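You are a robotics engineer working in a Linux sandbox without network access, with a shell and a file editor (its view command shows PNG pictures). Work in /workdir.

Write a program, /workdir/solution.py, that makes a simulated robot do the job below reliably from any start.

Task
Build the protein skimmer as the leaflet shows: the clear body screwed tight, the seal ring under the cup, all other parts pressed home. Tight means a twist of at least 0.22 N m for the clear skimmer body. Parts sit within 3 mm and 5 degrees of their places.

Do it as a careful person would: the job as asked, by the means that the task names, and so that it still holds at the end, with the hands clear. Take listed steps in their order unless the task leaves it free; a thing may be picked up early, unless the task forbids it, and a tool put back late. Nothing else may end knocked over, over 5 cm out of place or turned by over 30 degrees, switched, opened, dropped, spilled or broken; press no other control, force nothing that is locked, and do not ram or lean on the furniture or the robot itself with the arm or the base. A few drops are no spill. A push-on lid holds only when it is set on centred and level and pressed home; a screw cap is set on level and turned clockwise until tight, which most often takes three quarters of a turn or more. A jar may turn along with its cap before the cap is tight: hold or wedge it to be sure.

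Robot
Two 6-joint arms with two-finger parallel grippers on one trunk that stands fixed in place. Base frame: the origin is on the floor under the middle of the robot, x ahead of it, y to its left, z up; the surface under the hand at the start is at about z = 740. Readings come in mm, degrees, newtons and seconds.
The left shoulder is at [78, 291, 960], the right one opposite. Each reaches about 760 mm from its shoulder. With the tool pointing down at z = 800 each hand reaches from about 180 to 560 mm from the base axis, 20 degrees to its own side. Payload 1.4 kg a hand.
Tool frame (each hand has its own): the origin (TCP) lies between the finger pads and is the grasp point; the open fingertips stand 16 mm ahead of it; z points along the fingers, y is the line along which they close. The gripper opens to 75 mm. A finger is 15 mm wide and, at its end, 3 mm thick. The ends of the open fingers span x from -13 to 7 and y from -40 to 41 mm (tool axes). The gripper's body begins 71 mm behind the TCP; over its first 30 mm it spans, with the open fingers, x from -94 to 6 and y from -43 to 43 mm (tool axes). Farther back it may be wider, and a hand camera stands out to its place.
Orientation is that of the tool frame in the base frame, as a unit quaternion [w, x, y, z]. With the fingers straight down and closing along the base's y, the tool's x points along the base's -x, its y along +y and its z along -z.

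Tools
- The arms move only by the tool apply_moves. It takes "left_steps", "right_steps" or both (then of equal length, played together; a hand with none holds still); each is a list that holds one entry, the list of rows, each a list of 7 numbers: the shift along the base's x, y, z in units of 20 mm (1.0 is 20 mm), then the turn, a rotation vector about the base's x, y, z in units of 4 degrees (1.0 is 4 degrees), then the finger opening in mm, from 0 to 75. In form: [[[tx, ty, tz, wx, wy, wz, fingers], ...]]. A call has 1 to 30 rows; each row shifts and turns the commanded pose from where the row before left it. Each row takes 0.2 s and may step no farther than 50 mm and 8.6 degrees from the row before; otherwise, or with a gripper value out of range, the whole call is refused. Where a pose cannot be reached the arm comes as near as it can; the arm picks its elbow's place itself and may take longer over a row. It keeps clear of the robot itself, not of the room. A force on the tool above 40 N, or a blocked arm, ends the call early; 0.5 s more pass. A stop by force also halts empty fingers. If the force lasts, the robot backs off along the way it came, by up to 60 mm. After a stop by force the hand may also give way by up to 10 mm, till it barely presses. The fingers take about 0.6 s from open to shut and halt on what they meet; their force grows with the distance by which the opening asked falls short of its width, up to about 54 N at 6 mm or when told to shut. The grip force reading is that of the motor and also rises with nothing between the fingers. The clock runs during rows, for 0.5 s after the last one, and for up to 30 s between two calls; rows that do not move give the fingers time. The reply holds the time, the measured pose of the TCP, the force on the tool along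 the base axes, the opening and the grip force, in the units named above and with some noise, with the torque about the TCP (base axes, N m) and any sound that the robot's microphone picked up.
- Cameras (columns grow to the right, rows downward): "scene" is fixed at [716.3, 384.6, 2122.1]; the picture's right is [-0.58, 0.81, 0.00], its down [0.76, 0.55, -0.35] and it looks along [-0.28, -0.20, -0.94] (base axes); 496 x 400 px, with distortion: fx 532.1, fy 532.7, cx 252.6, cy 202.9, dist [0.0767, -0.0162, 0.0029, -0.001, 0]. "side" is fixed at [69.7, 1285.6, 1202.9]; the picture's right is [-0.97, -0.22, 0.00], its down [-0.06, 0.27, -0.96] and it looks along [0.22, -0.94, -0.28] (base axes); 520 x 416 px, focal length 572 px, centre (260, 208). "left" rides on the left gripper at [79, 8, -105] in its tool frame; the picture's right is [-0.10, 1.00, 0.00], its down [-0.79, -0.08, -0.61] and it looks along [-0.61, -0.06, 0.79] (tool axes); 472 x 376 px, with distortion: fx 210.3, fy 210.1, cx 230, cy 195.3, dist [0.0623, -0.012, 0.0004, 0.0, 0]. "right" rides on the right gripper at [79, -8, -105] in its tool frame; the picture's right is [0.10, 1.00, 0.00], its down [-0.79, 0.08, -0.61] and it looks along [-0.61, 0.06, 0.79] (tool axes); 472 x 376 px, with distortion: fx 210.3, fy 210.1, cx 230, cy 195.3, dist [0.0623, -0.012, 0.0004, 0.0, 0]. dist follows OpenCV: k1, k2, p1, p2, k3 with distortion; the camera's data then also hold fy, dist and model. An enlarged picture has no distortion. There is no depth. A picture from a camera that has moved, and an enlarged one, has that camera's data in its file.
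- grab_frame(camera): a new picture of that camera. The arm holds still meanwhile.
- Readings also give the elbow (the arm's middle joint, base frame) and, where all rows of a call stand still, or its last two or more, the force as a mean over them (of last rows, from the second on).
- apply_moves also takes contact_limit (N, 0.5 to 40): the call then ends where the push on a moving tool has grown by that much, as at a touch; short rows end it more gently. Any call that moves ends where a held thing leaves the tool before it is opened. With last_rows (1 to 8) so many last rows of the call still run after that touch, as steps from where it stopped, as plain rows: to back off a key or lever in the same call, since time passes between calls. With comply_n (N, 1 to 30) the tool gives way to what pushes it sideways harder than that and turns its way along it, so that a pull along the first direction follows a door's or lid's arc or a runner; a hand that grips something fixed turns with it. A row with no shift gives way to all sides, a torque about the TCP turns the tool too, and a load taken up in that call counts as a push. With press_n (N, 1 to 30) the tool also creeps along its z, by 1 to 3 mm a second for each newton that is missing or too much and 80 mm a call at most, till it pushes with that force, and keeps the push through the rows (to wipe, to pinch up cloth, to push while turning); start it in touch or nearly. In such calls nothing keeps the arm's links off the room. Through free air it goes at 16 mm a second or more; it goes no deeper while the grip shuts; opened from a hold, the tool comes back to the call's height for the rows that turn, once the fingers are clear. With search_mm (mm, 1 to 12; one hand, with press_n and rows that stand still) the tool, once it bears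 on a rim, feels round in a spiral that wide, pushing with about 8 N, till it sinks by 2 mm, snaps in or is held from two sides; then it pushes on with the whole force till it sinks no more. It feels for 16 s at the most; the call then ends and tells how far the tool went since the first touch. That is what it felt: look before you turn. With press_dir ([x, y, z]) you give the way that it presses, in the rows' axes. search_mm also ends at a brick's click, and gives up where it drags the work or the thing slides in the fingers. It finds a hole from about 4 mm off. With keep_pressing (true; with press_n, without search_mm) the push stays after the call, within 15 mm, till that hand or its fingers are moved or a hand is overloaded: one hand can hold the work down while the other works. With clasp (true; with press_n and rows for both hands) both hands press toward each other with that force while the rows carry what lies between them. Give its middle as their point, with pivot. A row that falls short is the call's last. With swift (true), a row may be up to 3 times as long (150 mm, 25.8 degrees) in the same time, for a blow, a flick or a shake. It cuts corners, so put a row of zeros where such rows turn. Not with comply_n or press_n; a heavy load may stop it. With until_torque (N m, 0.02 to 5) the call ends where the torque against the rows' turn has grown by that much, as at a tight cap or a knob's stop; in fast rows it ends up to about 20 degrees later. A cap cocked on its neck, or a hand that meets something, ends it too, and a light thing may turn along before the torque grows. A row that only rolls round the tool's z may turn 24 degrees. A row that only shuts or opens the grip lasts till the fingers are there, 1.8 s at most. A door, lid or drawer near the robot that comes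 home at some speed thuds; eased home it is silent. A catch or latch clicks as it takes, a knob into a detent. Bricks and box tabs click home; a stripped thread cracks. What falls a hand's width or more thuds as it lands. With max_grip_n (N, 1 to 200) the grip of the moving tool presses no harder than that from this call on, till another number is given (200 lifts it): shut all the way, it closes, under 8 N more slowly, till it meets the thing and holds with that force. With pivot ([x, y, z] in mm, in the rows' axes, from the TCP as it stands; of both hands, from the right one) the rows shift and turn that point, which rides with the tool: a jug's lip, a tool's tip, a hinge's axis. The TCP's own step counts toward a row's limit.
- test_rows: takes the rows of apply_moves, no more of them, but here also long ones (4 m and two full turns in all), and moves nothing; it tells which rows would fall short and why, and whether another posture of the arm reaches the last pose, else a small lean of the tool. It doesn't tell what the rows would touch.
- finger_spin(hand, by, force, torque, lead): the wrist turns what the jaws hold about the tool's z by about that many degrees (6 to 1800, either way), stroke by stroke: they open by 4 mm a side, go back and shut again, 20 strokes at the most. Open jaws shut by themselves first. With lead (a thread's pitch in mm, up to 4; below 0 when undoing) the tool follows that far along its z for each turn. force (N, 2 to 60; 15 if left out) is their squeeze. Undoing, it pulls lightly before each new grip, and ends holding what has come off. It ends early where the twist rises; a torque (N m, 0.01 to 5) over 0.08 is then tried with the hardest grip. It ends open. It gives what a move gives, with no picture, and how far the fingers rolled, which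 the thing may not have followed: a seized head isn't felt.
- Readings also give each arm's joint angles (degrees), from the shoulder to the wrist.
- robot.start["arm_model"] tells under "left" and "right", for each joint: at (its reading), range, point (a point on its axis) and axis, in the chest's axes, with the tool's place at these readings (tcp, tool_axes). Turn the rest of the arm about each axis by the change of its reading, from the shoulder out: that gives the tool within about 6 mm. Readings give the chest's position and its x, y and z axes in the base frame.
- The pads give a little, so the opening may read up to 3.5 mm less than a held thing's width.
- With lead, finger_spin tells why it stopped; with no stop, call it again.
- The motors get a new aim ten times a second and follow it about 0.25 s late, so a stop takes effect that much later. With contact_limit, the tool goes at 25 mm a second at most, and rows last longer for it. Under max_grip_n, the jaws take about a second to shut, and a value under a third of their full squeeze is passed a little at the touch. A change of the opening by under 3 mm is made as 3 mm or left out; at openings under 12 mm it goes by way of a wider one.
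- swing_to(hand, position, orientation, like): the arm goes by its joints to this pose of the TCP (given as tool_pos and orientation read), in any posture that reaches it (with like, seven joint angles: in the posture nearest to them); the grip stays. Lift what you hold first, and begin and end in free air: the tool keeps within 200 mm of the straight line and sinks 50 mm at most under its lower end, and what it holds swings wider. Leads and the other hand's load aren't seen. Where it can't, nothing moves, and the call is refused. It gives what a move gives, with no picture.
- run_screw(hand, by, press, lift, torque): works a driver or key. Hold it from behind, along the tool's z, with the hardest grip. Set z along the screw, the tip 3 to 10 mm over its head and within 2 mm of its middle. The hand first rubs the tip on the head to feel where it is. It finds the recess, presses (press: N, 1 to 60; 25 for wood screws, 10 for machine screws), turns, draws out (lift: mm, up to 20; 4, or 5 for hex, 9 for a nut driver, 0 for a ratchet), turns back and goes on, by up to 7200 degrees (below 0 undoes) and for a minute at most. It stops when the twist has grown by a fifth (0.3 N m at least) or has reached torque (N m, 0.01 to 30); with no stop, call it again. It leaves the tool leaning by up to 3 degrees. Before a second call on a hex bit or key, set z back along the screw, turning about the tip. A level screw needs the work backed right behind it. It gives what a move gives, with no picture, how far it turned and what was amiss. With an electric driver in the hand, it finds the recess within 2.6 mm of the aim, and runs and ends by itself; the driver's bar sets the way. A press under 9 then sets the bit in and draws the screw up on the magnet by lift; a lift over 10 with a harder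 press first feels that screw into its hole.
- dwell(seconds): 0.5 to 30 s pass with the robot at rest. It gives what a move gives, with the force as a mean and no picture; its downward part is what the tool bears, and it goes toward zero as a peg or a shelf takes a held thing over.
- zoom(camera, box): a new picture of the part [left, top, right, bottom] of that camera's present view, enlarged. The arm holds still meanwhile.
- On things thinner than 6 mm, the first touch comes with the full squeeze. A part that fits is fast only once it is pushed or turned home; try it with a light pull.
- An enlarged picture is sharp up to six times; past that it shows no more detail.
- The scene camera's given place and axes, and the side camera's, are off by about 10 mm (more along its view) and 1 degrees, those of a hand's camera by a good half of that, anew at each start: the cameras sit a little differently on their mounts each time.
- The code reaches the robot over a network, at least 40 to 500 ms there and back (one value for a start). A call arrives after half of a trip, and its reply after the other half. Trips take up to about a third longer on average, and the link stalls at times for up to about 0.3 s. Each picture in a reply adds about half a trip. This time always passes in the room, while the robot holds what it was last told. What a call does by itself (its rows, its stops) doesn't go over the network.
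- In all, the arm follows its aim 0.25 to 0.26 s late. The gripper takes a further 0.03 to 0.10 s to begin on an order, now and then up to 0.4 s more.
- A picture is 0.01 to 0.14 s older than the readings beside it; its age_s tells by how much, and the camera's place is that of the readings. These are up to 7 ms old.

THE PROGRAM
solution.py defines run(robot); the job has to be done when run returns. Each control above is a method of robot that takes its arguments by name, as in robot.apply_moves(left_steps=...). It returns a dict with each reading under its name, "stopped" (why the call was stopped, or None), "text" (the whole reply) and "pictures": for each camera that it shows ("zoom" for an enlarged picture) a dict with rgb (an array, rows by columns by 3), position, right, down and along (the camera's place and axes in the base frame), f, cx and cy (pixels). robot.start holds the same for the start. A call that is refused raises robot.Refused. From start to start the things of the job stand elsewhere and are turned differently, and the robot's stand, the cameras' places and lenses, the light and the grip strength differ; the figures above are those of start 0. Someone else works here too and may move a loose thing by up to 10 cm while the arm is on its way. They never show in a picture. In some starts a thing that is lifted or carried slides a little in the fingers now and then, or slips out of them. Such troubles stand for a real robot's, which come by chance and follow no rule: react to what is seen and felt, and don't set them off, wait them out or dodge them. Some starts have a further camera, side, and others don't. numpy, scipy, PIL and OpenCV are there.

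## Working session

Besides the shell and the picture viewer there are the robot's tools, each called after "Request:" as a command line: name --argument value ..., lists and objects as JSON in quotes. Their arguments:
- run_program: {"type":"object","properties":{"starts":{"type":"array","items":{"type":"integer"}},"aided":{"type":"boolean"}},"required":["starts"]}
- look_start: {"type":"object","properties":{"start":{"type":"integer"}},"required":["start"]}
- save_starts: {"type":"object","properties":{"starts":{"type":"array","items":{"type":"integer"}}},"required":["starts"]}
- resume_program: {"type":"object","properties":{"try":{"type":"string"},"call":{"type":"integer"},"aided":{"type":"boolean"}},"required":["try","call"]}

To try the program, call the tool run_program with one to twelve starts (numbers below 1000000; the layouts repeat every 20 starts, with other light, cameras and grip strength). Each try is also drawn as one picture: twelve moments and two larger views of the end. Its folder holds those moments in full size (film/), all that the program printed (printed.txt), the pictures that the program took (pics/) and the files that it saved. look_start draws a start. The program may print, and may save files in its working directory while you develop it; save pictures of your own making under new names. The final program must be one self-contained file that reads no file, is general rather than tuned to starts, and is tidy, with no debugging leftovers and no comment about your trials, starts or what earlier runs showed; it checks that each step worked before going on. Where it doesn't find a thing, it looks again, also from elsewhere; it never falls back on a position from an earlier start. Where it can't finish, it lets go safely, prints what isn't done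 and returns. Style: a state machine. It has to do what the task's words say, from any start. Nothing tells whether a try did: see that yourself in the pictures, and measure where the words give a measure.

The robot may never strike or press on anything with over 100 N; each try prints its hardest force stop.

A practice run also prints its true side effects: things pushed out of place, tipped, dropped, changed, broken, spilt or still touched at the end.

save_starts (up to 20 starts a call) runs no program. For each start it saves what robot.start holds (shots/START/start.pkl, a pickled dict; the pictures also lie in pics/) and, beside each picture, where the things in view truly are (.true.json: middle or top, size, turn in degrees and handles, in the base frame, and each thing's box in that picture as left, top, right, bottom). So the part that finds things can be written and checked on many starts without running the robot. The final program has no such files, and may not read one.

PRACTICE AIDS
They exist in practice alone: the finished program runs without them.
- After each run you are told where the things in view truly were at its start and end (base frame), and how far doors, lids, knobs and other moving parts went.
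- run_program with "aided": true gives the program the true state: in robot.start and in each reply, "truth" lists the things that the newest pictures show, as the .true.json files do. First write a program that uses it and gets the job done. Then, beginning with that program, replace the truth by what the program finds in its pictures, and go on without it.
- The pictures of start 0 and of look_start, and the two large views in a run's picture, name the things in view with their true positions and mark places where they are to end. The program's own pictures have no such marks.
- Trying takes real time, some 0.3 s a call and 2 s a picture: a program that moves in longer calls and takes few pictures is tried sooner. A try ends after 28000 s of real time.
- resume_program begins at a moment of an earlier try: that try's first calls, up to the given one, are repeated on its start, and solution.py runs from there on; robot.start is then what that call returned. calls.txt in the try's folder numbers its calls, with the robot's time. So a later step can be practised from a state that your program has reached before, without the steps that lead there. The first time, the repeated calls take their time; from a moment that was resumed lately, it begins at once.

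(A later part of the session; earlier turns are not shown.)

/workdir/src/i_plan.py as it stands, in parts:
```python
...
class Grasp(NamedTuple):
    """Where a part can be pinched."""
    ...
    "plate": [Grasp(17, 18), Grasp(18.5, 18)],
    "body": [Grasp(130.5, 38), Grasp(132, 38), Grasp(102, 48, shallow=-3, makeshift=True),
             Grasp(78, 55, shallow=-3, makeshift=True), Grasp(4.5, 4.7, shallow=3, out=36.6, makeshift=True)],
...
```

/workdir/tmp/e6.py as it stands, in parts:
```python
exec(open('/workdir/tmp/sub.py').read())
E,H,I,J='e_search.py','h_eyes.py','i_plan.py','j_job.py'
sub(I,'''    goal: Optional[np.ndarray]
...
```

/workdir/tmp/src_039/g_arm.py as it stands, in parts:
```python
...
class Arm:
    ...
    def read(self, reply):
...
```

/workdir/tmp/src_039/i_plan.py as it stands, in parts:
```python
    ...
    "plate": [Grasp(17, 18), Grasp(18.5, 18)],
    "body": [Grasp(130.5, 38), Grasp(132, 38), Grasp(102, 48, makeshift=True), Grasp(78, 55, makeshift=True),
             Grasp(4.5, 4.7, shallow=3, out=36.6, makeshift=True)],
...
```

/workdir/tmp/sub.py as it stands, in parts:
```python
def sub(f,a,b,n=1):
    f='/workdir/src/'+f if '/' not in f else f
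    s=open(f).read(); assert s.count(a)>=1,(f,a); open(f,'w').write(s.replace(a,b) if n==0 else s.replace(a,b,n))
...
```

```bash
cd /workdir && export OMP_NUM_THREADS=1 && cat > /tmp/e.py <<'E'
exec(open('/workdir/tmp/sub.py').read())
sub('i_plan.py','Grasp(102, 48, shallow=-3, makeshift=True),','Grasp(102, 48, makeshift=True),')
E
python3 /tmp/e.py; (nohup python3 tmp/synth.py $(seq 1000 1059) > tmp/s1.txt 2>&1 &); (nohup python3 tmp/synth.py 4 $(seq 81 200) > tmp/s0.txt 2>&1 &); sleep 5; cat src/a_geom.py src/b_solids.py
```

```text
"""Builds the protein skimmer with two soft arms.

The parts are known by their shapes. Their outlines are fitted to the pictures, and one Kalman filter
turns these fits into the poses of the parts and the errors of the arms and cameras. A state machine
(see Assembly) picks each part, lines it up by sight, presses or screws it home and checks the result.
"""
import collections
import contextlib
import copy
import functools
import heapq
import itertools
import math
from typing import NamedTuple, Optional

import cv2
import numpy as np
from scipy.spatial import ConvexHull
from scipy.spatial.distance import cdist
from scipy.spatial.transform import Rotation

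# ------------------------------------------------------------------ geometry
# Lengths are in mm, angles in radians, poses are 4 x 4 matrices; most functions also take stacks of them.

DEG = math.pi / 180
TABLE = 740.0
EX, EY, EZ = np.eye(3)
LEVEL = np.array([1.0, 1.0, 0.0])


def vec(*values):
    return np.array(values, float)


def norm(v):
    return np.sqrt(np.einsum("...i,...i", v, v))


def unit(v):
    return v / np.maximum(norm(v), 1e-12)[..., None]


def cross(a, b):
    return np.stack([a[..., 1] * b[..., 2] - a[..., 2] * b[..., 1],
                     a[..., 2] * b[..., 0] - a[..., 0] * b[..., 2],
                     a[..., 0] * b[..., 1] - a[..., 1] * b[..., 0]], -1)


def wrap(angle):
    return (angle + math.pi) % (2 * math.pi) - math.pi


def heading(angle):
    return np.stack([np.cos(angle), np.sin(angle), 0 * angle], -1)


def azimuth(v):
    return np.arctan2(v[..., 1], v[..., 0])


def angle_between(a, b):
    return np.arctan2(norm(cross(a, b)), (a * b).sum(-1))


def rot(turn):
    return cv2.Rodrigues(np.array(turn, float))[0]


def rotvec(R):
    return Rotation.from_matrix(R[..., :3, :3]).as_rotvec()


def turn_onto(a, b):
    """The shortest rotation that takes direction a to direction b."""
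    across = cross(a, b)
    if norm(across) < 1e-9:
        across = cross(a, vec(0.6, 0.8, 0) if abs(a[2]) > 0.5 else EZ)
    return rot(unit(across) * angle_between(a, b))


def pose(p=(0, 0, 0), R=np.eye(3)):
    T = np.zeros(np.broadcast_shapes(np.shape(p)[:-1], R.shape[:-2]) + (4, 4))
    T[..., :3, :3], T[..., :3, 3], T[..., 3, 3] = R, p, 1
    return T


def spin(axis, angle):
    """The pose that is turned about the x, y or z axis (0, 1 or 2)."""
    T = np.zeros(np.shape(angle) + (4, 4)) + np.eye(4)
    i, j = (axis + 1) % 3, (axis + 2) % 3
    T[..., i, i] = T[..., j, j] = np.cos(angle)
    T[..., j, i], T[..., i, j] = np.sin(angle), -np.sin(angle)
    return T


def inv(T):
    R = np.swapaxes(T[..., :3, :3], -1, -2)
    return pose(-(R @ T[..., :3, 3:])[..., 0], R)


def at(T, points):
    """Where points that are given in the frame T lie."""
    points = np.asarray(points, float)
    if points.ndim == 1:
        return T[..., :3, :3] @ points + T[..., :3, 3]
    return points @ np.swapaxes(T[..., :3, :3], -1, -2) + T[..., None, :3, 3]


def shifted(T, shift):
    return pose(T[..., :3, 3] + shift, T[..., :3, :3])


def turned(T, R, about):
    return pose(about - R @ about, R) @ T


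def twisted(T, twist, about):
    """T turned about a point by the last three values, and shifted by the first three."""
    return shifted(turned(T, rot(twist[3:]), about), twist[:3])


def twist_between(A, B, about):
    """The twist about a point that takes pose A to pose B."""
    step = B @ inv(A)
    return np.r_[at(step, about) - about, rotvec(step)]


def moved_pivot(old, new):
    """The matrix that restates a twist about one point as a twist about another."""
    M = np.eye(6)
    M[:3, 3:] = cross(np.eye(3), new - old).T
    return M


def standing(x, y, z=TABLE, yaw=0.0):
    return pose((x, y, z)) @ spin(2, yaw)


def blend(A, B, s):
    return twisted(A, s * twist_between(A, B, A[:3, 3]), A[:3, 3])


def gap(A, B):
    """Distance and angle between two poses."""
    return norm(A[..., :3, 3] - B[..., :3, 3]), norm(rotvec(B @ inv(A)))


def tool_pose(p, facing, lean):
    """A tool pose with level jaws, the fingers leaning from straight down toward `facing`."""
    return pose(p) @ spin(2, facing) @ spin(1, math.pi - lean)


# ------------------------------------------------------------------ kinematics
# Joints: shoulder yaw, three pitches, wrist yaw, roll.

SHOULDER = {"left": vec(60, 300, 960), "right": vec(60, -300, 960)}
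SHOULDER_OUT, UPPER_ARM, FOREARM, WRIST_LINK = 20.0, 264.0, (245.0, 60.0), 74.0
WRIST_IN_TOOL = vec(-44, 0, -166.3)
JOINT_LOW = vec(-140, -88, 2, -88, -88, -118) * DEG
JOINT_HIGH = vec(140, 118, 175, 88, 88, 118) * DEG


def chain(side, q):
    """The tool's pose, a point on each joint's axis, and these axes."""
    q = np.moveaxis(q, -1, 0)
    turret = pose(SHOULDER[side]) @ spin(2, q[0])
    upper = turret @ pose((SHOULDER_OUT, 0, 0)) @ spin(1, q[1])
    fore = upper @ pose((0, 0, UPPER_ARM)) @ spin(1, q[2] - math.pi / 2)
    link = fore @ pose((FOREARM[0], 0, FOREARM[1])) @ spin(1, q[3] - math.pi / 2)
    wrist = link @ pose((0, 0, -WRIST_LINK)) @ spin(0, q[4])
    hand = wrist @ spin(2, -q[5]) @ spin(1, math.pi)
    frames = (turret, upper, fore, link, wrist, hand)
    points = np.stack([frame[..., :3, 3] for frame in frames], -2)
    axes = np.stack([frame[..., :3, k] for frame, k in zip(frames, (2, 1, 1, 1, 0, 2))], -2)
    return hand @ pose(-WRIST_IN_TOOL), points, axes


def forward(side, q):
    return chain(side, q)[0]


def jacobian(side, q):
    """Shift (rows 0 to 2) and turn (rows 3 to 5) of the tool for each joint."""
    T, points, axes = chain(side, q)
    return np.vstack([cross(axes, T[:3, 3] - points).T, axes.T])


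def joints(side, T):
    """Joint angles for a tool pose, without regard to their limits; the elbow is straight if it lies too far."""
    w = at(T, WRIST_IN_TOOL) - SHOULDER[side]
    yaw = azimuth(w)
    R = spin(2, -yaw) @ T
    swing = np.arcsin(np.clip(R[..., 1, 2], -1, 1))
    pitch = np.arctan2(-R[..., 0, 2], -R[..., 2, 2])
    R = spin(0, -swing) @ spin(1, -pitch) @ R
    out = norm(w[..., :2]) - SHOULDER_OUT + WRIST_LINK * np.sin(pitch)
    up = w[..., 2] + WRIST_LINK * np.cos(pitch)
    fore = math.hypot(*FOREARM)
    c = np.clip((out ** 2 + up ** 2 - UPPER_ARM ** 2 - fore ** 2) / (2 * UPPER_ARM * fore), -1, 1)
    bend = np.arccos(c)
    shoulder = np.arctan2(out, up) - np.arctan2(fore * np.sin(bend), UPPER_ARM + fore * c)
    elbow = bend + math.atan2(FOREARM[1], FOREARM[0])
    return np.stack([yaw, shoulder, elbow, wrap(pitch + math.pi - shoulder - elbow), swing,
                     np.arctan2(R[..., 1, 0], -R[..., 0, 0])], -1)


def joint_room(q):
    """How far the nearest joint is from its limit, or the elbow from being stretched."""
    return np.minimum(np.minimum(q - JOINT_LOW, JOINT_HIGH - q).min(-1), (q[..., 2] - 26 * DEG) / 2)
# ------------------------------------------------------------------ solids
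# A shape is a list of solids. A solid gives the edges that an eye sees on it, the hits of rays
# and the distance of points.

UNKNOWN, BLUE_TOP, WHITE, RED, BLACK, GREY, WOOD, BLUE, CLEAR, MILKY, FINGER = range(11)


def dashes(a, b, spacing):
    """Points strewn along the line from a to b, and its direction at each."""
    n = max(1, int(norm(b - a) / spacing))
    s = (np.arange(n)[:, None] + 0.5) / n
    return a + s * (b - a), np.tile(unit(b - a), (n, 1))


class Lathe:
    """A solid of revolution. Its profile of (radius, height) runs outward, up and back in."""

    def __init__(self, colour, profile, place=None, fitted=True):
        self.colour, self.fitted = colour, fitted
        self.place = np.eye(4) if place is None else place
        self.a = np.array(profile, float)
        self.b = np.roll(self.a, -1, 0)
        step = unit(self.b - self.a)
        self.normals = np.c_[step[:, 1], -step[:, 0]]
        self.corners = self.a[((step * np.roll(step, 1, 0)).sum(1) < 0.85) & (self.a[:, 0] > 0)]
        low, high = self.a[:, 1].min(), self.a[:, 1].max()
        around = heading(np.arange(12) * 30 * DEG)
        self.points = np.vstack([around * r + EZ * z for r, z in self.a[ConvexHull(self.a).vertices]])
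        self.middle = vec(0, 0, (low + high) / 2)
        self.bound = math.hypot(self.a[:, 0].max(), (high - low) / 2)

    def edges(self, eye, spacing):
        found = []
        for r, z in self.corners:
            t = np.linspace(0, 2 * math.pi, max(12, int(2 * math.pi * r / spacing)), endpoint=False)
            found.append((np.c_[r * np.cos(t), r * np.sin(t), 0 * t + z],
                          np.c_[-np.sin(t), np.cos(t), 0 * t]))
        for a, b, n in zip(self.a, self.b, self.normals):
            if n[0] < 0.3 or b[1] - a[1] < 2:
                continue
            c = (a[0] + n[1] / n[0] * (a[1] - eye[2])) / max(math.hypot(eye[0], eye[1]), 1e-6)
            for sign in (-1, 1) if abs(c) < 1 else ():
                out = heading(azimuth(eye) + sign * math.acos(c))
                found.append(dashes(out * a[0] + EZ * a[1], out * b[0] + EZ * b[1], spacing))
        return found

    def hits(self, eye, rays):
        (r0, z0), (r1, z1) = self.a.T, self.b.T
        flat = np.abs(z1 - z0) < 1e-6
        slope = (r1 - r0) / np.where(flat, 1, z1 - z0)
        r_eye = r0 + slope * (eye[2] - z0)
        dx, dy, dz = rays.T[:, :, None]
        qa = dx * dx + dy * dy - (slope * dz) ** 2
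        qb = eye[0] * dx + eye[1] * dy - r_eye * slope * dz
        square = qb * qb - qa * (eye[0] ** 2 + eye[1] ** 2 - r_eye ** 2)
        with np.errstate(all="ignore"):
            t = np.where(flat, (z0 - eye[2]) / dz, (-qb - np.sign(self.normals[:, 0]) * np.sqrt(square)) / qa)
            x, y, z = eye[0] + t * dx, eye[1] + t * dy, eye[2] + t * dz
            r = np.hypot(x, y)
            inside = np.where(flat, (r - r0) * (r - r1) <= 0, (z - z0) * (z - z1) <= 0)
        t = np.where(inside & (t > 0), t, np.inf)
        face = t.argmin(1)
        t = t.min(1)
        out = unit((eye + np.where(np.isfinite(t), t, 0)[:, None] * rays) * vec(1, 1, 0))
        return t, out * self.normals[face, :1] + EZ * self.normals[face, 1:]

    def distance(self, points):
        r, z = np.hypot(points[:, 0], points[:, 1]), points[:, 2]
        square, inside = np.inf, False
        for (r0, z0), (r1, z1) in zip(self.a, self.b):
            if r0 or r1:
                u, v, du, dv = r - r0, z - z0, r1 - r0, z1 - z0
                s = np.clip((u * du + v * dv) / (du * du + dv * dv), 0, 1)
                square = np.minimum(square, (u - s * du) ** 2 + (v - s * dv) ** 2)
                inside = inside ^ ((z >= z0) != (z >= z1)) & ((u * dv < v * du) == (dv > 0))
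        return np.sqrt(square) * np.where(inside, -1, 1)


class Block:
    """The convex hull of some points. A rounded one shows its outline only."""

    def __init__(self, colour, points, rounded=False, fitted=True):
        self.colour, self.rounded, self.fitted = colour, rounded, fitted
        self.place = np.eye(4)
        self.points = np.array(points, float)
        hull = ConvexHull(self.points)
        self.planes = hull.equations
        self.faces = np.unique(self.planes.round(4), axis=0)
        if rounded:
            self.faces = self.faces[np.abs(self.faces[:, :3]).max(1) > 0.9999]
        self.seams = [(np.delete(hull.simplices[f], k), f, g)
                      for f, around in enumerate(hull.neighbors) for k, g in enumerate(around)
                      if f < g and self.planes[f, :3] @ self.planes[g, :3] < 0.9999]
        self.middle = self.points.mean(0)
        self.bound = np.linalg.norm(self.points - self.middle, axis=1).max()

    def edges(self, eye, spacing):
        front = self.planes @ np.r_[eye, 1] > 0
        found = []
        for ends, f, g in self.seams:
            a, b = self.points[ends]
            crease = front[f] and not self.rounded and self.planes[f, :3] @ self.planes[g, :3] < 0.85
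            if (front[f] != front[g] or crease) and norm(b - a) > 2.5:
                found.append(dashes(a, b, spacing))
        return found

    def hits(self, eye, rays):
        rate = rays @ self.planes[:, :3].T
        with np.errstate(all="ignore"):
            t = -(self.planes @ np.r_[eye, 1]) / rate
        entering = np.where(rate < 0, t, -np.inf)
        enter, leave = entering.max(1), np.where(rate > 0, t, np.inf).min(1)
        return np.where((enter < leave) & (enter > 0), enter, np.inf), self.planes[entering.argmax(1), :3]

    def distance(self, points):
        return (self.faces[:, :3] @ points.T + self.faces[:, 3:]).max(0)


class Balls:
    """Spheres that stand for an arm."""
    colour, fitted, place = FINGER, False, np.eye(4)

    def __init__(self, centres, radii):
        self.centres, self.radii = centres, radii
        self.middle = centres.mean(0)
        self.bound = (norm(centres - self.middle) + radii).max()

    def hits(self, eye, rays):
        to = self.centres - eye
        along = rays @ to.T
        square = along ** 2 - (to ** 2).sum(1) + self.radii ** 2
        t = np.where((square > 0) & (along > 0), along - np.sqrt(np.abs(square)), np.inf)
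        return t.min(1), -rays

    def distance(self, points):
        return (cdist(points, self.centres) - self.radii).min(1)


def box(colour, low, high, rounding=0.0, fitted=True):
    low, high = np.array(low, float), np.array(high, float)
    signs = np.array([(x, y, z) for x in (-1, 1) for y in (-1, 1) for z in (-1, 1)])
    core = (low + high) / 2 + signs * ((high - low) / 2 - rounding)
    if not rounding:
        return Block(colour, core, fitted=fitted)
    bulge = np.vstack([np.eye(3), (1 - np.eye(3)) / math.sqrt(2)]) * rounding
    return Block(colour, np.vstack([core + signs * b for b in bulge]), rounded=True, fitted=fitted)


class Thing:
    """A shape at a pose."""

    def __init__(self, shape, T):
        self.shape, self.T = shape, T

    @property
    def origin(self):
        return self.T[:3, 3]

    @property
    def axis(self):
        return self.T[:3, 2]

    def corners(self):
        """Points, in its own frame, between which all of it lies."""
        return np.vstack([at(solid.place, solid.points) for solid in self.shape])


def cast(things, eye, rays, through=()):
    """Distance, colour and upward part of the normal where each ray first meets something."""
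    with np.errstate(all="ignore"):
        far = np.where(rays[:, 2] < -0.05, (TABLE - 0.5 - eye[2]) / rays[:, 2], np.inf)
        x, y, _ = (eye + rays * far[:, None]).T
        colour = np.where((np.abs(x - 600) < 320) & (np.abs(y) < 560), BLUE_TOP, UNKNOWN)
    up = np.ones(len(rays))
    far = far + 30
    for thing in things:
        for solid in thing.shape:
            if solid.colour in through:
                continue
            T = thing.T @ solid.place
            to = at(T, solid.middle) - eye
            near = np.flatnonzero(to @ to - (rays @ to) ** 2 < solid.bound ** 2)
            if len(near):
                t, normal = solid.hits(at(inv(T), eye), rays[near] @ T[:3, :3])
                first = t < far[near]
                near = near[first]
                far[near], colour[near], up[near] = t[first], solid.colour, normal[first] @ T[2, :3]
    return far, colour, up


def clearance(centres, radii, things, most=60.0):
    """For stacks of spheres, the least gap between any of a stack and the things; at most `most`."""
    flat, radii = centres.reshape(-1, 3), np.broadcast_to(radii, centres.shape[:-1]).ravel()
    gaps, squares = np.full(len(flat), float(most)), norm(flat) ** 2
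    for thing in things:
        for solid in thing.shape:
            T = thing.T @ solid.place
            centre = at(T, solid.middle)
            near = np.flatnonzero(squares - flat @ (2 * centre) + centre @ centre < (radii + solid.bound + most) ** 2)
            if len(near):
                gaps[near] = np.minimum(gaps[near], solid.distance(at(inv(T), flat[near])) - radii[near])
    return gaps.reshape(centres.shape[:-1]).min(-1)
```

```bash
cd /workdir && cat src/d_vision.py src/e_search.py
```

```text
# ------------------------------------------------------------------ pictures and edge fitting

# Colours as multiples of the table's red, green and blue.
COLOURS = np.array([(1, 1, 1), (1, 1, 1), (2.35, 1.7, 1.25), (2.1, 0.36, 0.26), (0.45, 0.33, 0.25),
                    (0.85, 0.68, 0.56), (2.2, 1.3, 0.65), (0.35, 0.62, 1.05), (1.2, 1.12, 1.03),
                    (1.28, 1.17, 1.1), (0.5, 0.37, 0.28)])
FAINT = (UNKNOWN, BLUE_TOP, CLEAR, MILKY)
DARK = 0.1  # what is darker drowns in grain
COLOUR_SPREAD = 0.15 + 0.02 * np.eye(3)  # of a step in colour: shade upsets its lightness far more than its hue
LIGHTNESS = unit(vec(1, 0.6, 0.3))


def shaded(colour, up):
    """The look of faces whose normals point upward by so much."""
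    depth = np.where(np.isin(colour, FAINT), 0.1, 0.32)
    return COLOURS[colour] * (1 - depth * (1 - np.maximum(up, -0.4)))[:, None]


def table_colour(rgb):
    """The usual colour of the bluish pixels."""
    pixels = cv2.blur(rgb, (5, 5))[::4, ::4].reshape(-1, 3).astype(float) + 1
    blueness = pixels[:, 2] / pixels[:, 0]
    usable = (pixels[:, 2] > 35) & (pixels[:, 2] < 1.7 * pixels[:, 1])
    chosen = usable & (blueness > 0.85 * np.percentile(blueness[usable], 90)) if usable.any() else ~usable
    return np.median(pixels[chosen], 0)


class View:
    """A picture as from a pinhole camera at pose T, in multiples of the table's colour."""

    def __init__(self, picture, table=None):
        rgb = np.ascontiguousarray(picture["rgb"])
        self.f, self.centre = picture["f"], vec(picture["cx"], picture["cy"])
        if picture.get("dist") is not None:
            K = np.array([[self.f, 0, self.centre[0]], [0, self.f, self.centre[1]], [0, 0, 1]])
            lens = K.copy()
            lens[1, 1] = picture.get("fy", self.f)
            maps = cv2.initUndistortRectifyMap(lens, np.asarray(picture["dist"], float), None, K,
                                               rgb.shape[1::-1], cv2.CV_32FC1)
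            rgb = cv2.remap(rgb, *maps, cv2.INTER_LINEAR, borderMode=cv2.BORDER_REPLICATE)
        u, _, v = np.linalg.svd(np.column_stack([picture["right"], picture["down"], picture["along"]]))
        self.T = pose(picture["position"], u @ v)
        self.rgb = rgb
        self.size = vec(*rgb.shape[1::-1])
        self.table = table_colour(rgb) if table is None else table
        self.image = (rgb / self.table).astype(np.float32)
        self.blurred = {}

    @property
    def origin(self):
        return self.T[:3, 3]

    def project(self, points):
        p = at(inv(self.T), points)
        return self.centre + self.f * p[..., :2] / np.maximum(p[..., 2:], 1.0)

    def rays(self, pixels):
        p = (np.asarray(pixels, float) - self.centre) / self.f
        return unit(np.concatenate([p, np.ones_like(p[..., :1])], -1)) @ self.T[:3, :3].T

    def on_level(self, pixels, z):
        rays = self.rays(pixels)
        return self.origin + rays * (z - self.origin[2]) / np.minimum(rays[..., 2:], -1e-3)

    def shows(self, pixels, margin=2):
        return ((pixels >= margin) & (pixels <= self.size - 1 - margin)).all(-1)

    def sample(self, pixels, blur):
        if blur not in self.blurred:
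            self.blurred[blur] = cv2.GaussianBlur(self.image, (0, 0), blur)
        return cv2.remap(self.blurred[blur], pixels.astype(np.float32), None, cv2.INTER_LINEAR,
                         borderMode=cv2.BORDER_REPLICATE)


class Outline:
    """The edges of one thing that a view should show, and the change of colour across each."""

    def __init__(self, view, thing, world, spacing=5.0, side=1.5):
        self.view, self.thing = view, thing
        eye = view.origin
        spacing *= norm(thing.origin - eye) / view.f
        parts = [(at(T, p), t @ T[:3, :3].T, np.full(len(p), solid.colour))
                 for solid in thing.shape if solid.fitted for T in [thing.T @ solid.place]
                 for p, t in solid.edges(at(inv(T), eye), spacing)]
        points, tangents, colours = (np.concatenate(c) for c in zip(*parts))
        pixels = view.project(points)
        along = view.project(points + tangents * 0.1) - pixels
        distance = np.linalg.norm(points - eye, axis=1)
        keep = view.shows(pixels) & (np.linalg.norm(along, axis=1) * distance > 0.025 * view.f)
        keep[keep] = cast(world, eye, view.rays(pixels[keep]))[0] > distance[keep] - 0.6
        points, pixels, colours = points[keep], pixels[keep], colours[keep]
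        normals = unit(along[keep])[:, ::-1] * vec(-1, 1)
        (_, c0, up0), (_, c1, up1) = (cast(world, eye, view.rays(pixels + s * normals)) for s in (-side, side))
        a, b = shaded(c0, up0), shaded(c1, up1)
        change = (b - a) / ((a + b) / 2 + DARK)
        unknown = (c0 == UNKNOWN) | (c1 == UNKNOWN) | (c0 == CLEAR) | (c1 == CLEAR)
        faint = np.isin(c0, FAINT) & np.isin(c1, FAINT)
        probe = np.where(faint[:, None], np.sign(change[:, :1]) * LIGHTNESS, change @ np.linalg.inv(COLOUR_SPREAD))
        contrast = (probe * change).sum(1) / np.maximum(norm(change), 1.0)
        clear = colours == CLEAR
        keep = ((c0 == colours) | (c1 == colours)) & (faint | ~clear) & (norm(change) > 0.12)
        keep &= ((c0 != FINGER) & (c1 != FINGER)) | (colours == FINGER)
        self.local, self.normals = at(inv(thing.T), points[keep]), normals[keep]
        self.probe = probe[keep] / contrast[keep, None]
        pale = ((c0 == WHITE) | (c1 == WHITE)) & (c0 != BLUE_TOP) & (c1 != BLUE_TOP)
        self.leniency = np.select([unknown | (c0 == c1), pale], [0.8, 0.4], 0.0)[keep]
        self.trust = np.select([clear, c0 == c1, unknown], [0.3, 0.4, 0.7], 1.0)[keep]

    def __len__(self):
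        return len(self.local)

    def points(self):
        return at(self.thing.T, self.local)

    def pixels(self):
        return self.view.project(self.points())

    def steps(self, pixels, blur, evenly=False):
        """How much of the expected step in colour shows at these pixels (one row for each edge point), and
        how much of any step. Steps count against the colour on the spot, or `evenly` against a row's mean."""
        across = self.normals[:, None] * blur
        a, b = self.view.sample(pixels - across, blur), self.view.sample(pixels + across, blur)
        level = (a + b) / 2 + DARK
        step = (b - a) / (0.55 * (level.mean(1, keepdims=True) if evenly else level))
        return (step * self.probe[:, None]).sum(2), norm(step) / 0.45

    def scores(self, shifts, blur):
        """How well the outline suits the picture when moved by each of these shifts (0 to 1)."""
        if len(self) < 8:
            return np.zeros(len(shifts))
        expected, any_step = self.steps(self.pixels()[:, None] + shifts, blur)
        steps = np.maximum(expected / 0.8, np.minimum(any_step, 1) * (self.leniency[:, None] ** 2))
        return self.trust @ np.minimum(steps, 1) / self.trust.sum()

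    def search(self, reach):
        """Finds up to three edges in the picture across from each edge point."""
        pixels = self.pixels()
        offsets = np.arange(-reach - 1, reach + 1.5)
        line = pixels[:, None] + offsets[:, None] * self.normals[:, None]
        along = self.normals[:, None, ::-1] * vec(1.5, -1.5)
        expected, any_step = np.mean([self.steps(line + k * along, 0.9, True) for k in (-1, 0, 1)], 0)
        steps = np.maximum(expected, any_step * self.leniency[:, None])
        before, middle, after = steps[:, :-2], steps[:, 1:-1], steps[:, 2:]
        strength = np.maximum(np.minimum(expected, 1), np.minimum(any_step, 1) * self.leniency[:, None])[:, 1:-1]
        peaks = np.where((middle > before) & (middle >= after) & (strength > 0.15), strength, 0)
        where = offsets[1:-1] + 0.5 * (before - after) / np.minimum(before - 2 * middle + after, -1e-6)
        best = np.argsort(-peaks * np.exp(-0.5 * (offsets[1:-1] / reach) ** 2), 1)[:, :3]
        self.strength = np.take_along_axis(peaks, best, 1)
        self.found = np.take_along_axis(where, best, 1) + (pixels * self.normals).sum(1)[:, None]

    def misfit(self, slack):
        """Each point's distance from its likeliest edge, and the weight that this deserves."""
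        misses = self.found - (self.pixels() * self.normals).sum(1)[:, None]
        weights = self.strength / (1 + (misses / slack) ** 2) ** 2
        best = weights.argmax(1)[:, None]
        return np.take_along_axis(misses, best, 1)[:, 0], np.take_along_axis(weights, best, 1)[:, 0] * self.trust

    def slopes(self, pivot):
        """Change of each point's place along its normal, in pixels, for a twist of the thing about a pivot."""
        points = self.points()
        p = at(inv(self.view.T), points)
        depth = np.c_[self.normals, -(self.normals * p[:, :2]).sum(1) / p[:, 2]]
        shift = (depth * self.view.f / p[:, 2:]) @ self.view.T[:3, :3].T
        return np.c_[shift, cross(points - pivot, shift)]

    def support(self):
        """The share of the outline that has an edge right on it."""
        if len(self) < 8:
            return 0.0
        misses = self.found - (self.pixels() * self.normals).sum(1)[:, None]
        slack = max(1.3, 0.4 * self.view.f / norm(self.points().mean(0) - self.view.origin))
        met = (np.minimum(self.strength / 0.45, 1) * (np.abs(misses) < slack)).max(1)
        return float(np.average(met, weights=self.trust ** 2))


def spreads(shift, turn, axes=np.eye(3)):
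    """The six twists, as columns, that stand for one standard deviation along and about some axes."""
    return np.kron(np.eye(2), axes) * np.r_[np.broadcast_to(shift, 3), np.broadcast_to(turn, 3)]


class Fit:
    """Moves a thing till its outline lies on a picture's edges; `basis` holds the twists that come cheap."""

    def __init__(self, view, thing, others, basis, pivot, start=np.zeros(6), reaches=(8, 4, 3)):
        ghost = Thing(thing.shape, twisted(thing.T, basis @ start, pivot))
        used, H = start.copy(), np.eye(6)
        for reach in reaches:
            outline = Outline(view, ghost, [ghost] + others)
            if len(outline) < 8:
                break
            outline.search(reach)
            for slack in np.geomspace(reach * 0.7, max(0.9, reach * 0.2), 5):
                misses, weights = outline.misfit(slack)
                J = outline.slopes(pivot + basis[:3] @ used) @ basis
                weights = weights / (1.5 * max(1.0, slack / 2)) ** 2
                H = np.eye(6) + J.T @ (J * weights[:, None])
                used += np.linalg.solve(H, J.T @ (misses * weights) - used)
                ghost.T = twisted(thing.T, basis @ used, pivot)
        self.T, self.twist, self.surprise = ghost.T, basis @ used, float(used @ used)
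        self.covariance = basis @ np.linalg.solve(H, basis.T)
        self.support, self.count = outline.support(), len(outline)


def best_shifts(view, things, others, reach, count=1):
    """The shifts in pixels, up to `reach`, that lay the things' outlines best on the picture."""
    stride = max(1, math.ceil(reach / 14))
    blur = max(0.9, 0.7 * stride)
    grid = np.arange(-math.ceil(reach / stride), math.ceil(reach / stride) + 1) * float(stride)
    shifts = np.stack(np.meshgrid(grid, grid), -1).reshape(-1, 2)
    outlines = [Outline(view, thing, things + others, spacing=8, side=max(1.5, blur)) for thing in things]
    scores = sum(o.scores(shifts, blur) * len(o) for o in outlines)
    scores = (scores * (1 - 0.15 * (shifts ** 2).sum(1) / reach ** 2)).reshape(len(grid), -1).astype(np.float32)
    peaks = np.where(scores >= cv2.dilate(scores, np.ones((5, 5))), scores, -1).ravel()
    order = np.argsort(-peaks)[:count]
    return shifts[order[peaks[order] >= min(0.6 * peaks.max(), peaks.max())]]


def attempts(view, thing, others, outline, basis, pivot):
    """Fits of a thing from several starts: slid across the picture, and also turned if its turn is in much doubt."""
    slide = (view.project(pivot + 0.01 * basis[:3].T) - view.project(pivot)).T / 0.01
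    unslide = np.linalg.pinv(slide)
    far = min(3.5 * np.linalg.norm(slide, 2), 150.0)
    warps = outline.slopes(pivot) @ basis @ (np.eye(6) - unslide @ slide)
    warp = np.percentile(norm(warps), 75)
    reach = int(np.clip(2 * warp + far / 12 + 1, 3, 20))
    for start in np.outer((0, -1, 1, -2, 2) if warp > 8 else 0, np.linalg.svd(warps, full_matrices=False)[2][0]):
        ghost = Thing(thing.shape, twisted(thing.T, basis @ start, pivot))
        for shift in best_shifts(view, [ghost], others, far, 3) if far > 2.5 else np.zeros((1, 2)):
            yield Fit(view, thing, others, basis, pivot, start + unslide @ shift, (reach, max(3, reach // 2), 3))
# ------------------------------------------------------------------ searching a picture for things

KEY_COLOUR = {"base": BLACK, "holder": WOOD, "leaflet": WHITE, "plate": RED, "body": WHITE, "ring": BLACK,
              "cup": RED, "lid": RED, "pipe": GREY, "knob": RED, "tube": BLUE, "muffler": WHITE}
DISC_TOPS = {"plate": 4.0, "lid": 9.3}  # two red discs that only the plate's holes tell apart


def stitched(whole, tiles):
    """One large picture from a camera's whole picture and enlarged parts of it."""
    view = View(whole)
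    scale = float(np.median([tile["f"] for tile in tiles])) / view.f
    centre = (view.centre + 0.5) * scale - 0.5
    coarse = cv2.resize(view.rgb, None, fx=scale, fy=scale, interpolation=cv2.INTER_CUBIC).astype(np.float32)
    fine = coarse.copy()
    for tile in tiles:
        s = view.f * scale / tile["f"]
        M = np.c_[s * np.eye(2), centre - s * vec(tile["cx"], tile["cy"])]
        patch = cv2.warpAffine(tile["rgb"].astype(np.float32), M, coarse.shape[1::-1], borderValue=(-1e6,) * 3)
        inside = patch[..., 0] >= 0
        fine[inside] = patch[inside] * coarse[inside].mean(0) / patch[inside].mean(0)
    return {**whole, "rgb": fine.clip(0, 255).astype(np.uint8), "f": view.f * scale, "dist": None,
            "cx": centre[0], "cy": centre[1]}


def ramp(x, low, high):
    return np.clip((x - low) / (high - low), 0, 1)


def likeness(image):
    """For each colour, how much each pixel looks like it (0 to 1)."""
    r, light, b = np.moveaxis(np.log(image + 0.02), -1, 0)
    u, v = r - light, b - light
    warm, red = (u - v) / 2, ramp(np.minimum(u, u + v), 0.07, 0.17)
    blue = ramp(v, 0.1, 0.18) * ramp(-light, 0.1, 0.25)
    maps = np.zeros((FINGER + 1,) + light.shape, np.float32)
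    maps[BLUE_TOP] = ramp(-np.abs(warm), -0.12, -0.07) * ramp(light, -0.6, -0.4) * ramp(-light, -0.45, -0.3)
    maps[WHITE] = ramp(warm, 0.07, 0.13) * ramp(-warm, -0.5, -0.33) * ramp(light, -0.25, 0.1)
    maps[WOOD] = ramp(warm, 0.22, 0.3) * ramp(light, -0.5, -0.1)
    maps[BLACK] = ramp(-light, 0.25, 0.45) * ramp(warm, 0.04, 0.1)
    maps[GREY] = ramp(-light, 0.3, 0.5) * ramp(-warm, -0.25, -0.15) * (1 - blue)
    maps *= 1 - red
    maps[RED], maps[BLUE] = red, blue
    return maps


class Search:
    """Finds things on the table in a view by their colours, and makes sure by their edges."""

    def __init__(self, view):
        self.view = view
        image = cv2.GaussianBlur(view.image, (0, 0), 0.7)
        bare = likeness(image)[BLUE_TOP][..., None] + 1e-3
        wide = (int(view.f / 14) | 1,) * 2
        usual = cv2.blur(cv2.blur((image - 1) * bare, wide), wide)
        usual = 1 + usual / (cv2.blur(cv2.blur(bare, wide), wide)[..., None] + 0.02)
        self.maps = likeness(image / usual)
        bare = cv2.morphologyEx((self.maps[BLUE_TOP] > 0.6).astype(np.uint8), cv2.MORPH_OPEN, np.ones((7, 7)))
        contours = cv2.findContours(bare, cv2.RETR_EXTERNAL, cv2.CHAIN_APPROX_SIMPLE)[0]
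        self.top = cv2.convexHull(max(contours, key=cv2.contourArea))[:, 0] if contours else np.zeros((3, 2), np.int32)

    def near_edge(self):
        """The x at which the table begins."""
        grid = np.stack(np.meshgrid(np.arange(100.0, 500, 4), np.arange(-400.0, 400, 10), [TABLE]), -1)[:, :, 0]
        bare = cv2.remap(self.maps[BLUE_TOP], self.view.project(grid).astype(np.float32), None, cv2.INTER_LINEAR)
        return grid[0, np.cumsum(bare.mean(0) - 0.5).argmin(), 0] + 4

    def patch(self, thing, world, n=28):
        """Pixels on and around a thing, and the colour that each should have."""
        view = self.view
        corners = view.project(at(thing.T, thing.corners()))
        low, high = corners.min(0), corners.max(0)
        pitch = max(1.0, math.sqrt(np.prod(high - low)) / n)
        grid = np.stack(np.meshgrid(*(np.arange(a - 3 * pitch, b + 3 * pitch, pitch) for a, b in zip(low, high))), -1)
        rays = view.rays(grid.reshape(-1, 2))
        far, colour, _ = cast([thing], view.origin, rays, (CLEAR, MILKY))
        own = (colour > BLUE_TOP).reshape(grid.shape[:2]).astype(np.uint8)
        keep = cv2.dilate(own, np.ones((5, 5))).ravel() > 0
        if world:
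            distance, other, _ = cast(world, view.origin, rays)
            keep &= (other <= BLUE_TOP) | (distance > far)
        return grid.reshape(-1, 2)[keep], np.maximum(colour[keep], BLUE_TOP)

    def match(self, pixels, colour, shifts):
        """How well the colours of a patch suit the picture when it is moved by each of these shifts."""
        if not len(pixels):
            return np.zeros(len(shifts))
        where = np.rint(pixels + shifts[:, None]).astype(int)
        shown = self.view.shows(where, 0)
        where[~shown] = 0
        values = np.where(shown, self.maps[colour, where[..., 1], where[..., 0]], 0.5)
        kinds = [colour == c for c in np.unique(colour)]
        weights = np.sqrt([kind.sum() for kind in kinds])
        return np.exp(np.average([np.log(values[:, kind].mean(1) + 0.05) for kind in kinds], 0, weights))

    def seeds(self, name, world):
        """Pixels of a thing's key colour that nothing known accounts for, in groups that lie close together."""
        view = self.view
        stride = max(2, round(view.f / 1200 * (12 if name == "leaflet" else 2.5)))
        area = cv2.dilate(cv2.fillConvexPoly(np.zeros(self.maps.shape[1:], np.uint8), self.top, 1), np.ones((15, 15)))
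        pixels = np.argwhere((self.maps[KEY_COLOUR[name]] * area)[::stride, ::stride] > 0.5)[:, ::-1] * stride
        for beside in 3 * heading(np.arange(4) * 90 * DEG)[:, :2]:
            if len(pixels):
                pixels = pixels[cast(world, view.origin, view.rays(pixels + beside))[1] <= BLUE_TOP]
        cells = np.unique(pixels // (0.09 * view.f), axis=0, return_inverse=True)[1].ravel()
        return [pixels[cells == k] for k in np.unique(cells) if (cells == k).sum() > 2]

    def guesses(self, name, slant, groups, count):
        """The few poses that suit the colours best, for one way to rest."""
        view, found = self.view, []
        yaws = np.arange(-130, -49, 8) if name == "leaflet" else np.arange(0, 360, 6 if name == "body" else 15)
        if name in ROUND and slant % 180 == 0:
            yaws = [0]
        for seeds in groups:
            spot = view.on_level(seeds.mean(0), TABLE + 20)[:2]
            for yaw in yaws:
                thing = Thing(SHAPES[name], resting(name, slant, yaw * DEG, spot))
                pixels, colour = self.patch(thing, [], 32 if name == "body" else 18)
                keyed = pixels[colour == KEY_COLOUR[name]]
                if len(keyed):
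                    key = keyed[np.exp(-norm(keyed[:, None] - keyed) / 4).sum(1).argmax()]
                    scores = self.match(pixels, colour, seeds - key)
                    T = self.slid(name, thing.T, seeds[scores.argmax()] - key)
                    if name == "cup" and not slant:  # its red collar shows all over its milky wall
                        T = self.amid(name, T, np.vstack(groups))
                    found.append((scores.max(), T))
        distinct = []
        for score, T in sorted(found, key=lambda guess: -guess[0]):
            if score > 0.25 and all(gap(T, other)[0] > 12 or gap(T, other)[1] > 14 * DEG for other in distinct):
                distinct.append(T)
                if len(distinct) == count:
                    break
        return distinct

    def slid(self, name, T, shift):
        """A pose slid along the table so far that the thing's picture moves by so many pixels."""
        start = at(T, middle(name))
        return shifted(T, self.view.on_level(self.view.project(start) + shift, start[2]) - start)

    def amid(self, name, T, pixels):
        """A pose slid to the middle of those pixels that are near it."""
        near = 50 * self.view.f / norm(T[:3, 3] - self.view.origin)
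        for _ in range(3):
            away = pixels - self.view.project(at(T, middle(name)))
            T = self.slid(name, T, away[norm(away) <= max(near, norm(away).min())].mean(0))
        return T

    def rate(self, name, T, world):
        """Settles a guess on the picture's edges; gives its score (0 to 1) and the pose."""
        thing = Thing(SHAPES[name], T)
        if name == "cup":
            reach = 24 * self.view.f / norm(thing.origin - self.view.origin)
            thing.T = self.slid(name, T, best_shifts(self.view, [thing], world, reach)[0])
        turn = 0 if name in ROUND and abs(T[2, 2]) > 0.99 else 10 * DEG
        fit = Fit(self.view, thing, world, spreads((10, 10, 1.5), (0.5 * DEG, 0.5 * DEG, turn)),
                  at(thing.T, middle(name)), reaches=(20, 10, 4) if name == "leaflet" else (8, 4, 3))
        thing.T = fit.T
        pixels, colour = self.patch(thing, world)
        in_sight = len(pixels) / max(1, len(self.patch(thing, [])[0]))
        score = fit.support * in_sight * float(self.match(pixels, colour, np.zeros((1, 2)))[0])
        if name in DISC_TOPS and (self.holes(thing.T, DISC_TOPS[name]) > 0.03) != (name == "plate"):
            score *= 0.5
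        if name == "holder":  # only what it carries tells its ends apart
            return score, max(thing.T, thing.T @ spin(2, math.pi), key=lambda T: self.cargo(T, world))
        return score, thing.T

    def cargo(self, T, world):
        """How clearly the ring and the tube show in a holder at T."""
        world = world + [Thing(SHAPES["holder"], T)]
        return sum(Fit(self.view, Thing(SHAPES[name], T @ pose(place)), world, spreads(1.5, 2 * DEG),
                       at(T, vec(*place))).support for name, place in IN_HOLDER.items())

    def holes(self, T, top):
        """How clearly a disc shows the bubble plate's ring of sixteen holes."""
        angles = np.arange(96) * math.pi / 48
        red = self.view.sample(self.view.project(at(T, heading(angles) * 22.5 + EZ * top))[None], 0.7)[0, :, 0]
        return abs(np.fft.rfft(red)[16]) / red.sum()

    def find(self, name, world, odds):
        """Scores and poses of a thing, best first, given the odds of each way to rest."""
        groups, found = self.seeds(name, world), []
        for slant, weight in odds.items():
            for T in self.guesses(name, slant, groups, 6 if weight == 1 else 3):
                score, T = self.rate(name, T, world)
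                if score > 0.22:
                    found.append((score * weight, T))
        return sorted(found, key=lambda rated: -rated[0])
```

```bash
cd /workdir && cat src/f_belief.py; cat build.sh dev.sh; sed -n 95,140p src/z_dev.py
```

```text
# ------------------------------------------------------------------ what is believed about poses


class Belief:
    """A Kalman filter over small corrections to everything that is not known exactly."""

    def __init__(self):
        self.P = np.zeros((0, 0))
        self.members = []

    def enlist(self, member, count):
        self.P = np.pad(self.P, (0, count))
        self.members.append(member)
        return slice(len(self.P) - count, len(self.P))

    def learn(self, H, S, mean, covariance):
        """Takes in that H times the corrections, expected to vary by S, has this mean and covariance."""
        K = np.linalg.solve(S, H @ self.P).T
        self.P -= K @ (S - covariance) @ K.T
        self.P = (self.P + self.P.T) / 2
        for member in self.members:
            member.correct(K[member.slots] @ mean)

    def measure(self, H, values, noise):
        self.learn(H, H @ self.P @ H.T + np.diag(np.square(noise)), values, 0.0)

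    def restate(self, slots, rows):
        """Replaces some corrections by linear combinations of all."""
        A = np.eye(len(self.P))
        A[slots] = rows
        self.P = A @ self.P @ A.T


class Frame:
    """A pose that is known only roughly. It rides on its parent, if it has one."""

    def __init__(self, belief, T, parent=None):
        self.belief = belief
        self.slots = belief.enlist(self, 6)
        self.put(T, parent)

    @property
    def T(self):
        return self.parent.T @ self.local if self.parent else self.local

    def put(self, T, parent=None):
        """Sets the pose anew, as exact in the parent's frame."""
        self.parent, self.local = parent, inv(parent.T) @ T if parent else T
        self.belief.P[self.slots] = self.belief.P[:, self.slots] = 0

    def correct(self, step):
        self.local = self.local @ pose(step[:3], rot(step[3:]))

    def own_slope(self, pivot):
        T = self.T
        return moved_pivot(T[:3, 3], pivot) @ np.kron(np.eye(2), T[:3, :3])

    def slope(self, pivot):
        """The twist of this frame about a pivot for each of the filter's corrections."""
        J = self.parent.slope(pivot) if self.parent else np.zeros((6, len(self.belief.P)))
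        J[:, self.slots] += self.own_slope(pivot)
        return J

    def loosen(self, shift, turn, axes=np.eye(3), pivot=None):
        """Allows for an unseen move."""
        B = np.linalg.solve(self.own_slope(self.T[:3, 3] if pivot is None else pivot), spreads(shift, turn, axes))
        self.belief.P[self.slots, self.slots] += B @ B.T

    def hand_over(self, parent):
        """From now on it rides on another parent, or on none."""
        T = self.T
        J = self.slope(T[:3, 3]) - (parent.slope(T[:3, 3]) if parent else 0)
        self.belief.restate(self.slots, np.linalg.solve(self.own_slope(T[:3, 3]), J))
        self.parent, self.local = parent, inv(parent.T) @ T if parent else T

    def doubt(self, other, pivot):
        """The slope and the covariance of this frame's twist against another frame."""
        H = self.slope(pivot) - (other.slope(pivot) if other else 0)
        return H, H @ self.belief.P @ H.T

    def pin(self, T, pivot, shift, turn, axes=np.eye(3), other=None):
        """Takes in that this frame is at T, within these spreads along and about some axes."""
        A = np.kron(np.eye(2), axes.T)
        self.belief.measure(A @ self.doubt(other, pivot)[0], A @ twist_between(self.T, T, pivot),
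                            np.diag(spreads(shift, turn)))


class Part(Frame, Thing):
    """A thing of the job, or one that stands in the way."""

    def __init__(self, belief, name):
        Frame.__init__(self, belief, np.eye(4))
        self.name, self.shape = name, SHAPES.get(name)
        self.found = False
        self.rest = RESTS.get(name, (0,))[0]  # the slant at which it last stood or lay; None after a fall

    @property
    def known(self):
        return self.found and (not isinstance(self.parent, Part) or self.parent.known)

    def forget(self):
        self.put(self.T)
        self.found = False

    @property
    def middle(self):
        return at(self.T, middle(self.name))

    @property
    def slant(self):
        return angle_between(self.axis, EZ) / DEG

    def odds(self):
        """How likely each way to rest is."""
        expected, other = (RESTS[self.name][0], 0.8) if self.rest is None else (self.rest, 0.5)
        return {slant: 1.0 if slant == expected else other for slant in RESTS[self.name]}

    def nearest_rest(self):
        return min(RESTS[self.name], key=lambda slant: abs(slant - self.slant))

    def rest_pose(self):
        """The pose in which it would come to rest on the table from where it is."""
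        model = resting(self.name, self.nearest_rest(), azimuth(self.axis), self.middle[:2])
        T = turned(self.T, turn_onto(self.axis, model[:3, 2]), self.middle)
        return shifted(T, at(model, middle(self.name)) - self.middle)

    def stand(self, T, shift, turn):
        """It has been found resting on the table at about T."""
        self.put(T)
        self.put(self.rest_pose())
        self.found = True
        self.jostle(shift, turn)

    def jostle(self, shift, turn):
        """Allows for an unseen move along the table."""
        spins = self.name not in ROUND or abs(self.axis[2]) < 0.99
        self.loosen((shift, shift, 0.1), (0.1 * DEG, 0.1 * DEG, turn if spins else 0.1 * DEG), pivot=self.middle)


class Linkage:
    """Where an arm truly is at given joint readings. Its errors: the joints' zeros, the place and tilt of
    its root, the sag of four joints under the hand's weight, and a rest that wanders as the arm moves."""
    ZEROS, SHIFT, TILT, SAG, WANDER = slice(0, 6), slice(6, 9), slice(9, 12), slice(12, 16), slice(16, 22)
    WANDER_SPREAD = np.r_[[2.0] * 3, [0.4 * DEG] * 3]
    HAND_MIDDLE = vec(-40, 0, -100)

    def __init__(self, belief, side, q):
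        self.belief, self.side = belief, side
        self.slots = belief.enlist(self, 22)
        self.errors = np.zeros(22)
        self.errors[self.SAG] = vec(2, 2, 9, 12) * DEG
        usual = joints(side, tool_pose(SHOULDER[side] + vec(340, 0, -80), 0.0, 0.0))
        self.usual_levers = 0.0
        self.usual_levers = self.levers(usual)
        B = np.diag(np.r_[vec(1.5, 2.5, 2.5, 5, 4, 4) * DEG, [7] * 3, [DEG] * 3, vec(4, 4, 5, 6) * DEG,
                          self.WANDER_SPREAD])
        B[self.SHIFT, self.ZEROS] = -jacobian(side, usual)[:3] @ B[self.ZEROS, self.ZEROS]
        belief.P[self.slots, self.slots] = B @ B.T
        self.q, self.T = q, self.chain(q)[0]

    def levers(self, q):
        T, points, axes = chain(self.side, q)
        arms = at(T, self.HAND_MIDDLE)[..., None, :] - points[..., 1:5, :]
        return cross(axes[..., 1:5, :], arms)[..., 2] / -1000 - self.usual_levers

    def joint_errors(self, q):
        errors = self.errors[self.ZEROS] + 0 * q
        errors[..., 1:5] += self.errors[self.SAG] * self.levers(q)
        return errors

    def root(self):
        return twisted(np.eye(4), self.errors[6:12], SHOULDER[self.side])

    def chain(self, q):
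        """The tool's true pose, a point on each joint's axis, and these axes."""
        T, points, axes = chain(self.side, q + self.joint_errors(q))
        root, wander = self.root(), self.errors[self.WANDER]
        T = root @ T
        return pose(T[..., :3, 3] + wander[:3], rot(wander[3:]) @ T[..., :3, :3]), at(root, points), axes @ root[:3, :3].T

    def solve(self, T):
        """The joint readings at which the tool truly is at T."""
        wander = self.errors[self.WANDER]
        true = joints(self.side, inv(self.root()) @ pose(T[..., :3, 3] - wander[:3], rot(-wander[3:]) @ T[..., :3, :3]))
        q = true - self.errors[self.ZEROS]
        for _ in range(2):
            q = true - self.joint_errors(q)
        return q

    def advance(self, q):
        """Takes in new joint readings."""
        before, self.q, self.T = self.T, q, self.chain(q)[0]
        distance, angle = gap(before, self.T)
        kept = math.exp(-distance / 400 - angle / (70 * DEG))
        wander = np.arange(len(self.belief.P))[self.slots][self.WANDER]
        self.belief.P[wander] *= kept
        self.belief.P[:, wander] *= kept
        self.belief.P[wander, wander] += (1 - kept ** 2) * self.WANDER_SPREAD ** 2
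        self.errors[self.WANDER] *= kept
        self.T = self.chain(q)[0]

    def correct(self, step):
        self.errors += step
        self.T = self.chain(self.q)[0]

    def slope(self, pivot):
        T, points, axes = self.chain(self.q)
        by_joint = np.vstack([cross(axes, pivot - points).T, axes.T])
        J = np.zeros((6, len(self.belief.P)))
        J[:, self.slots] = np.hstack([by_joint, moved_pivot(SHOULDER[self.side], pivot),
                                      by_joint[:, 1:5] * self.levers(self.q), moved_pivot(T[:3, 3], pivot)])
        return J
#!/bin/bash
# usage: build.sh file... -> solution.py
cd /workdir; for f in "$@"; do cat $f; echo; echo; done | sed -e :a -e '/^\n*$/{$d;N;ba' -e '}' > solution.py; python3 -c "import ast;ast.parse(open('/workdir/solution.py').read())"
#!/bin/bash
# usage: dev.sh 'python option lines' -> solution.py with the development wrapper
cd /workdir; python3 - "$1" <<'P'
import sys
open('tmp/z.py','w').write(open('src/z_dev.py').read().replace('#OPTIONS',sys.argv[1]))
P
./build.sh src/[a-y]_*.py tmp/z.py
class _Stop(BaseException): pass
def _wrap_state(name):
    inner = getattr(Assembly, name)
    @functools.wraps(inner)
    def outer(self, *a):
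        JOB[0] = self
        buf = io.BytesIO(); _P(buf).dump(self)
        part = self.part.name if self.part else ""
        LOG["states"].append((COUNT[0], name, part, buf.getvalue()))
        if TRUTH and part in TRUTH and name not in ("reach", "close_in"):
            t, b = TRUTH[part], TRUTH.get("base", {})
            print("   truth", t["centre"], t["tilt"], t["yaw"], t["foot_top_z"], "base", b.get("centre"), b.get("yaw"), b.get("tilt"))
        print("==", name, part, self.arm.side if self.arm else "", "wall %.0f cpu %.0f" % (time.time() - T0[0], time.process_time()), self.misfit() if part in SEATS else "")
        if STOP_AT and STOP_AT(self, name, part): raise _Stop
        try: return inner(self, *a)
        except Exception as e:
            if not isinstance(e, Trouble): _print(traceback.format_exc())
            raise
    setattr(Assembly, name, outer)
for _n in "survey calibrate choose reach close_in grasp set_down line_up press screw set_on regrip tamp slip_on release recover get_clear finish give_up put_by explore feel".split():
    if hasattr(Assembly, _n): _wrap_state(_n)
T0 = [time.time()]

def run(robot):
    robot = Recorder(robot)
    try:
        if RESUME:
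            def off(r):
                log = pickle.load(open("/workdir/runs/%s/log.pkl" % r[0], "rb"))
                last = [c[3] for c in log["calls"] if c[0] <= r[1] and "time_s" in c[3]][-1]
                return abs(last["time_s"] - robot.start.get("time_s", 0))
            chosen = min(RESUME, key=off) if isinstance(RESUME, list) else RESUME
            log = pickle.load(open("/workdir/runs/%s/log.pkl" % chosen[0], "rb"))
            call, state, _, data = [s for s in log["states"] if s[0] == chosen[1] and (len(chosen) < 3 or s[1] == chosen[2])][0]
            COUNT[0] = call
            job = _load(data, robot)
            job.run(getattr(job, state))
        else:
            Assembly(robot).run()
    except _Stop:
        pass
    except Exception:
        _print(traceback.format_exc())
    finally:
        pickle.dump(LOG, open("log.pkl", "wb"))
        _print("wall %.0f cpu %.0f calls %d" % (time.time() - T0[0], time.process_time(), COUNT[0]))
```

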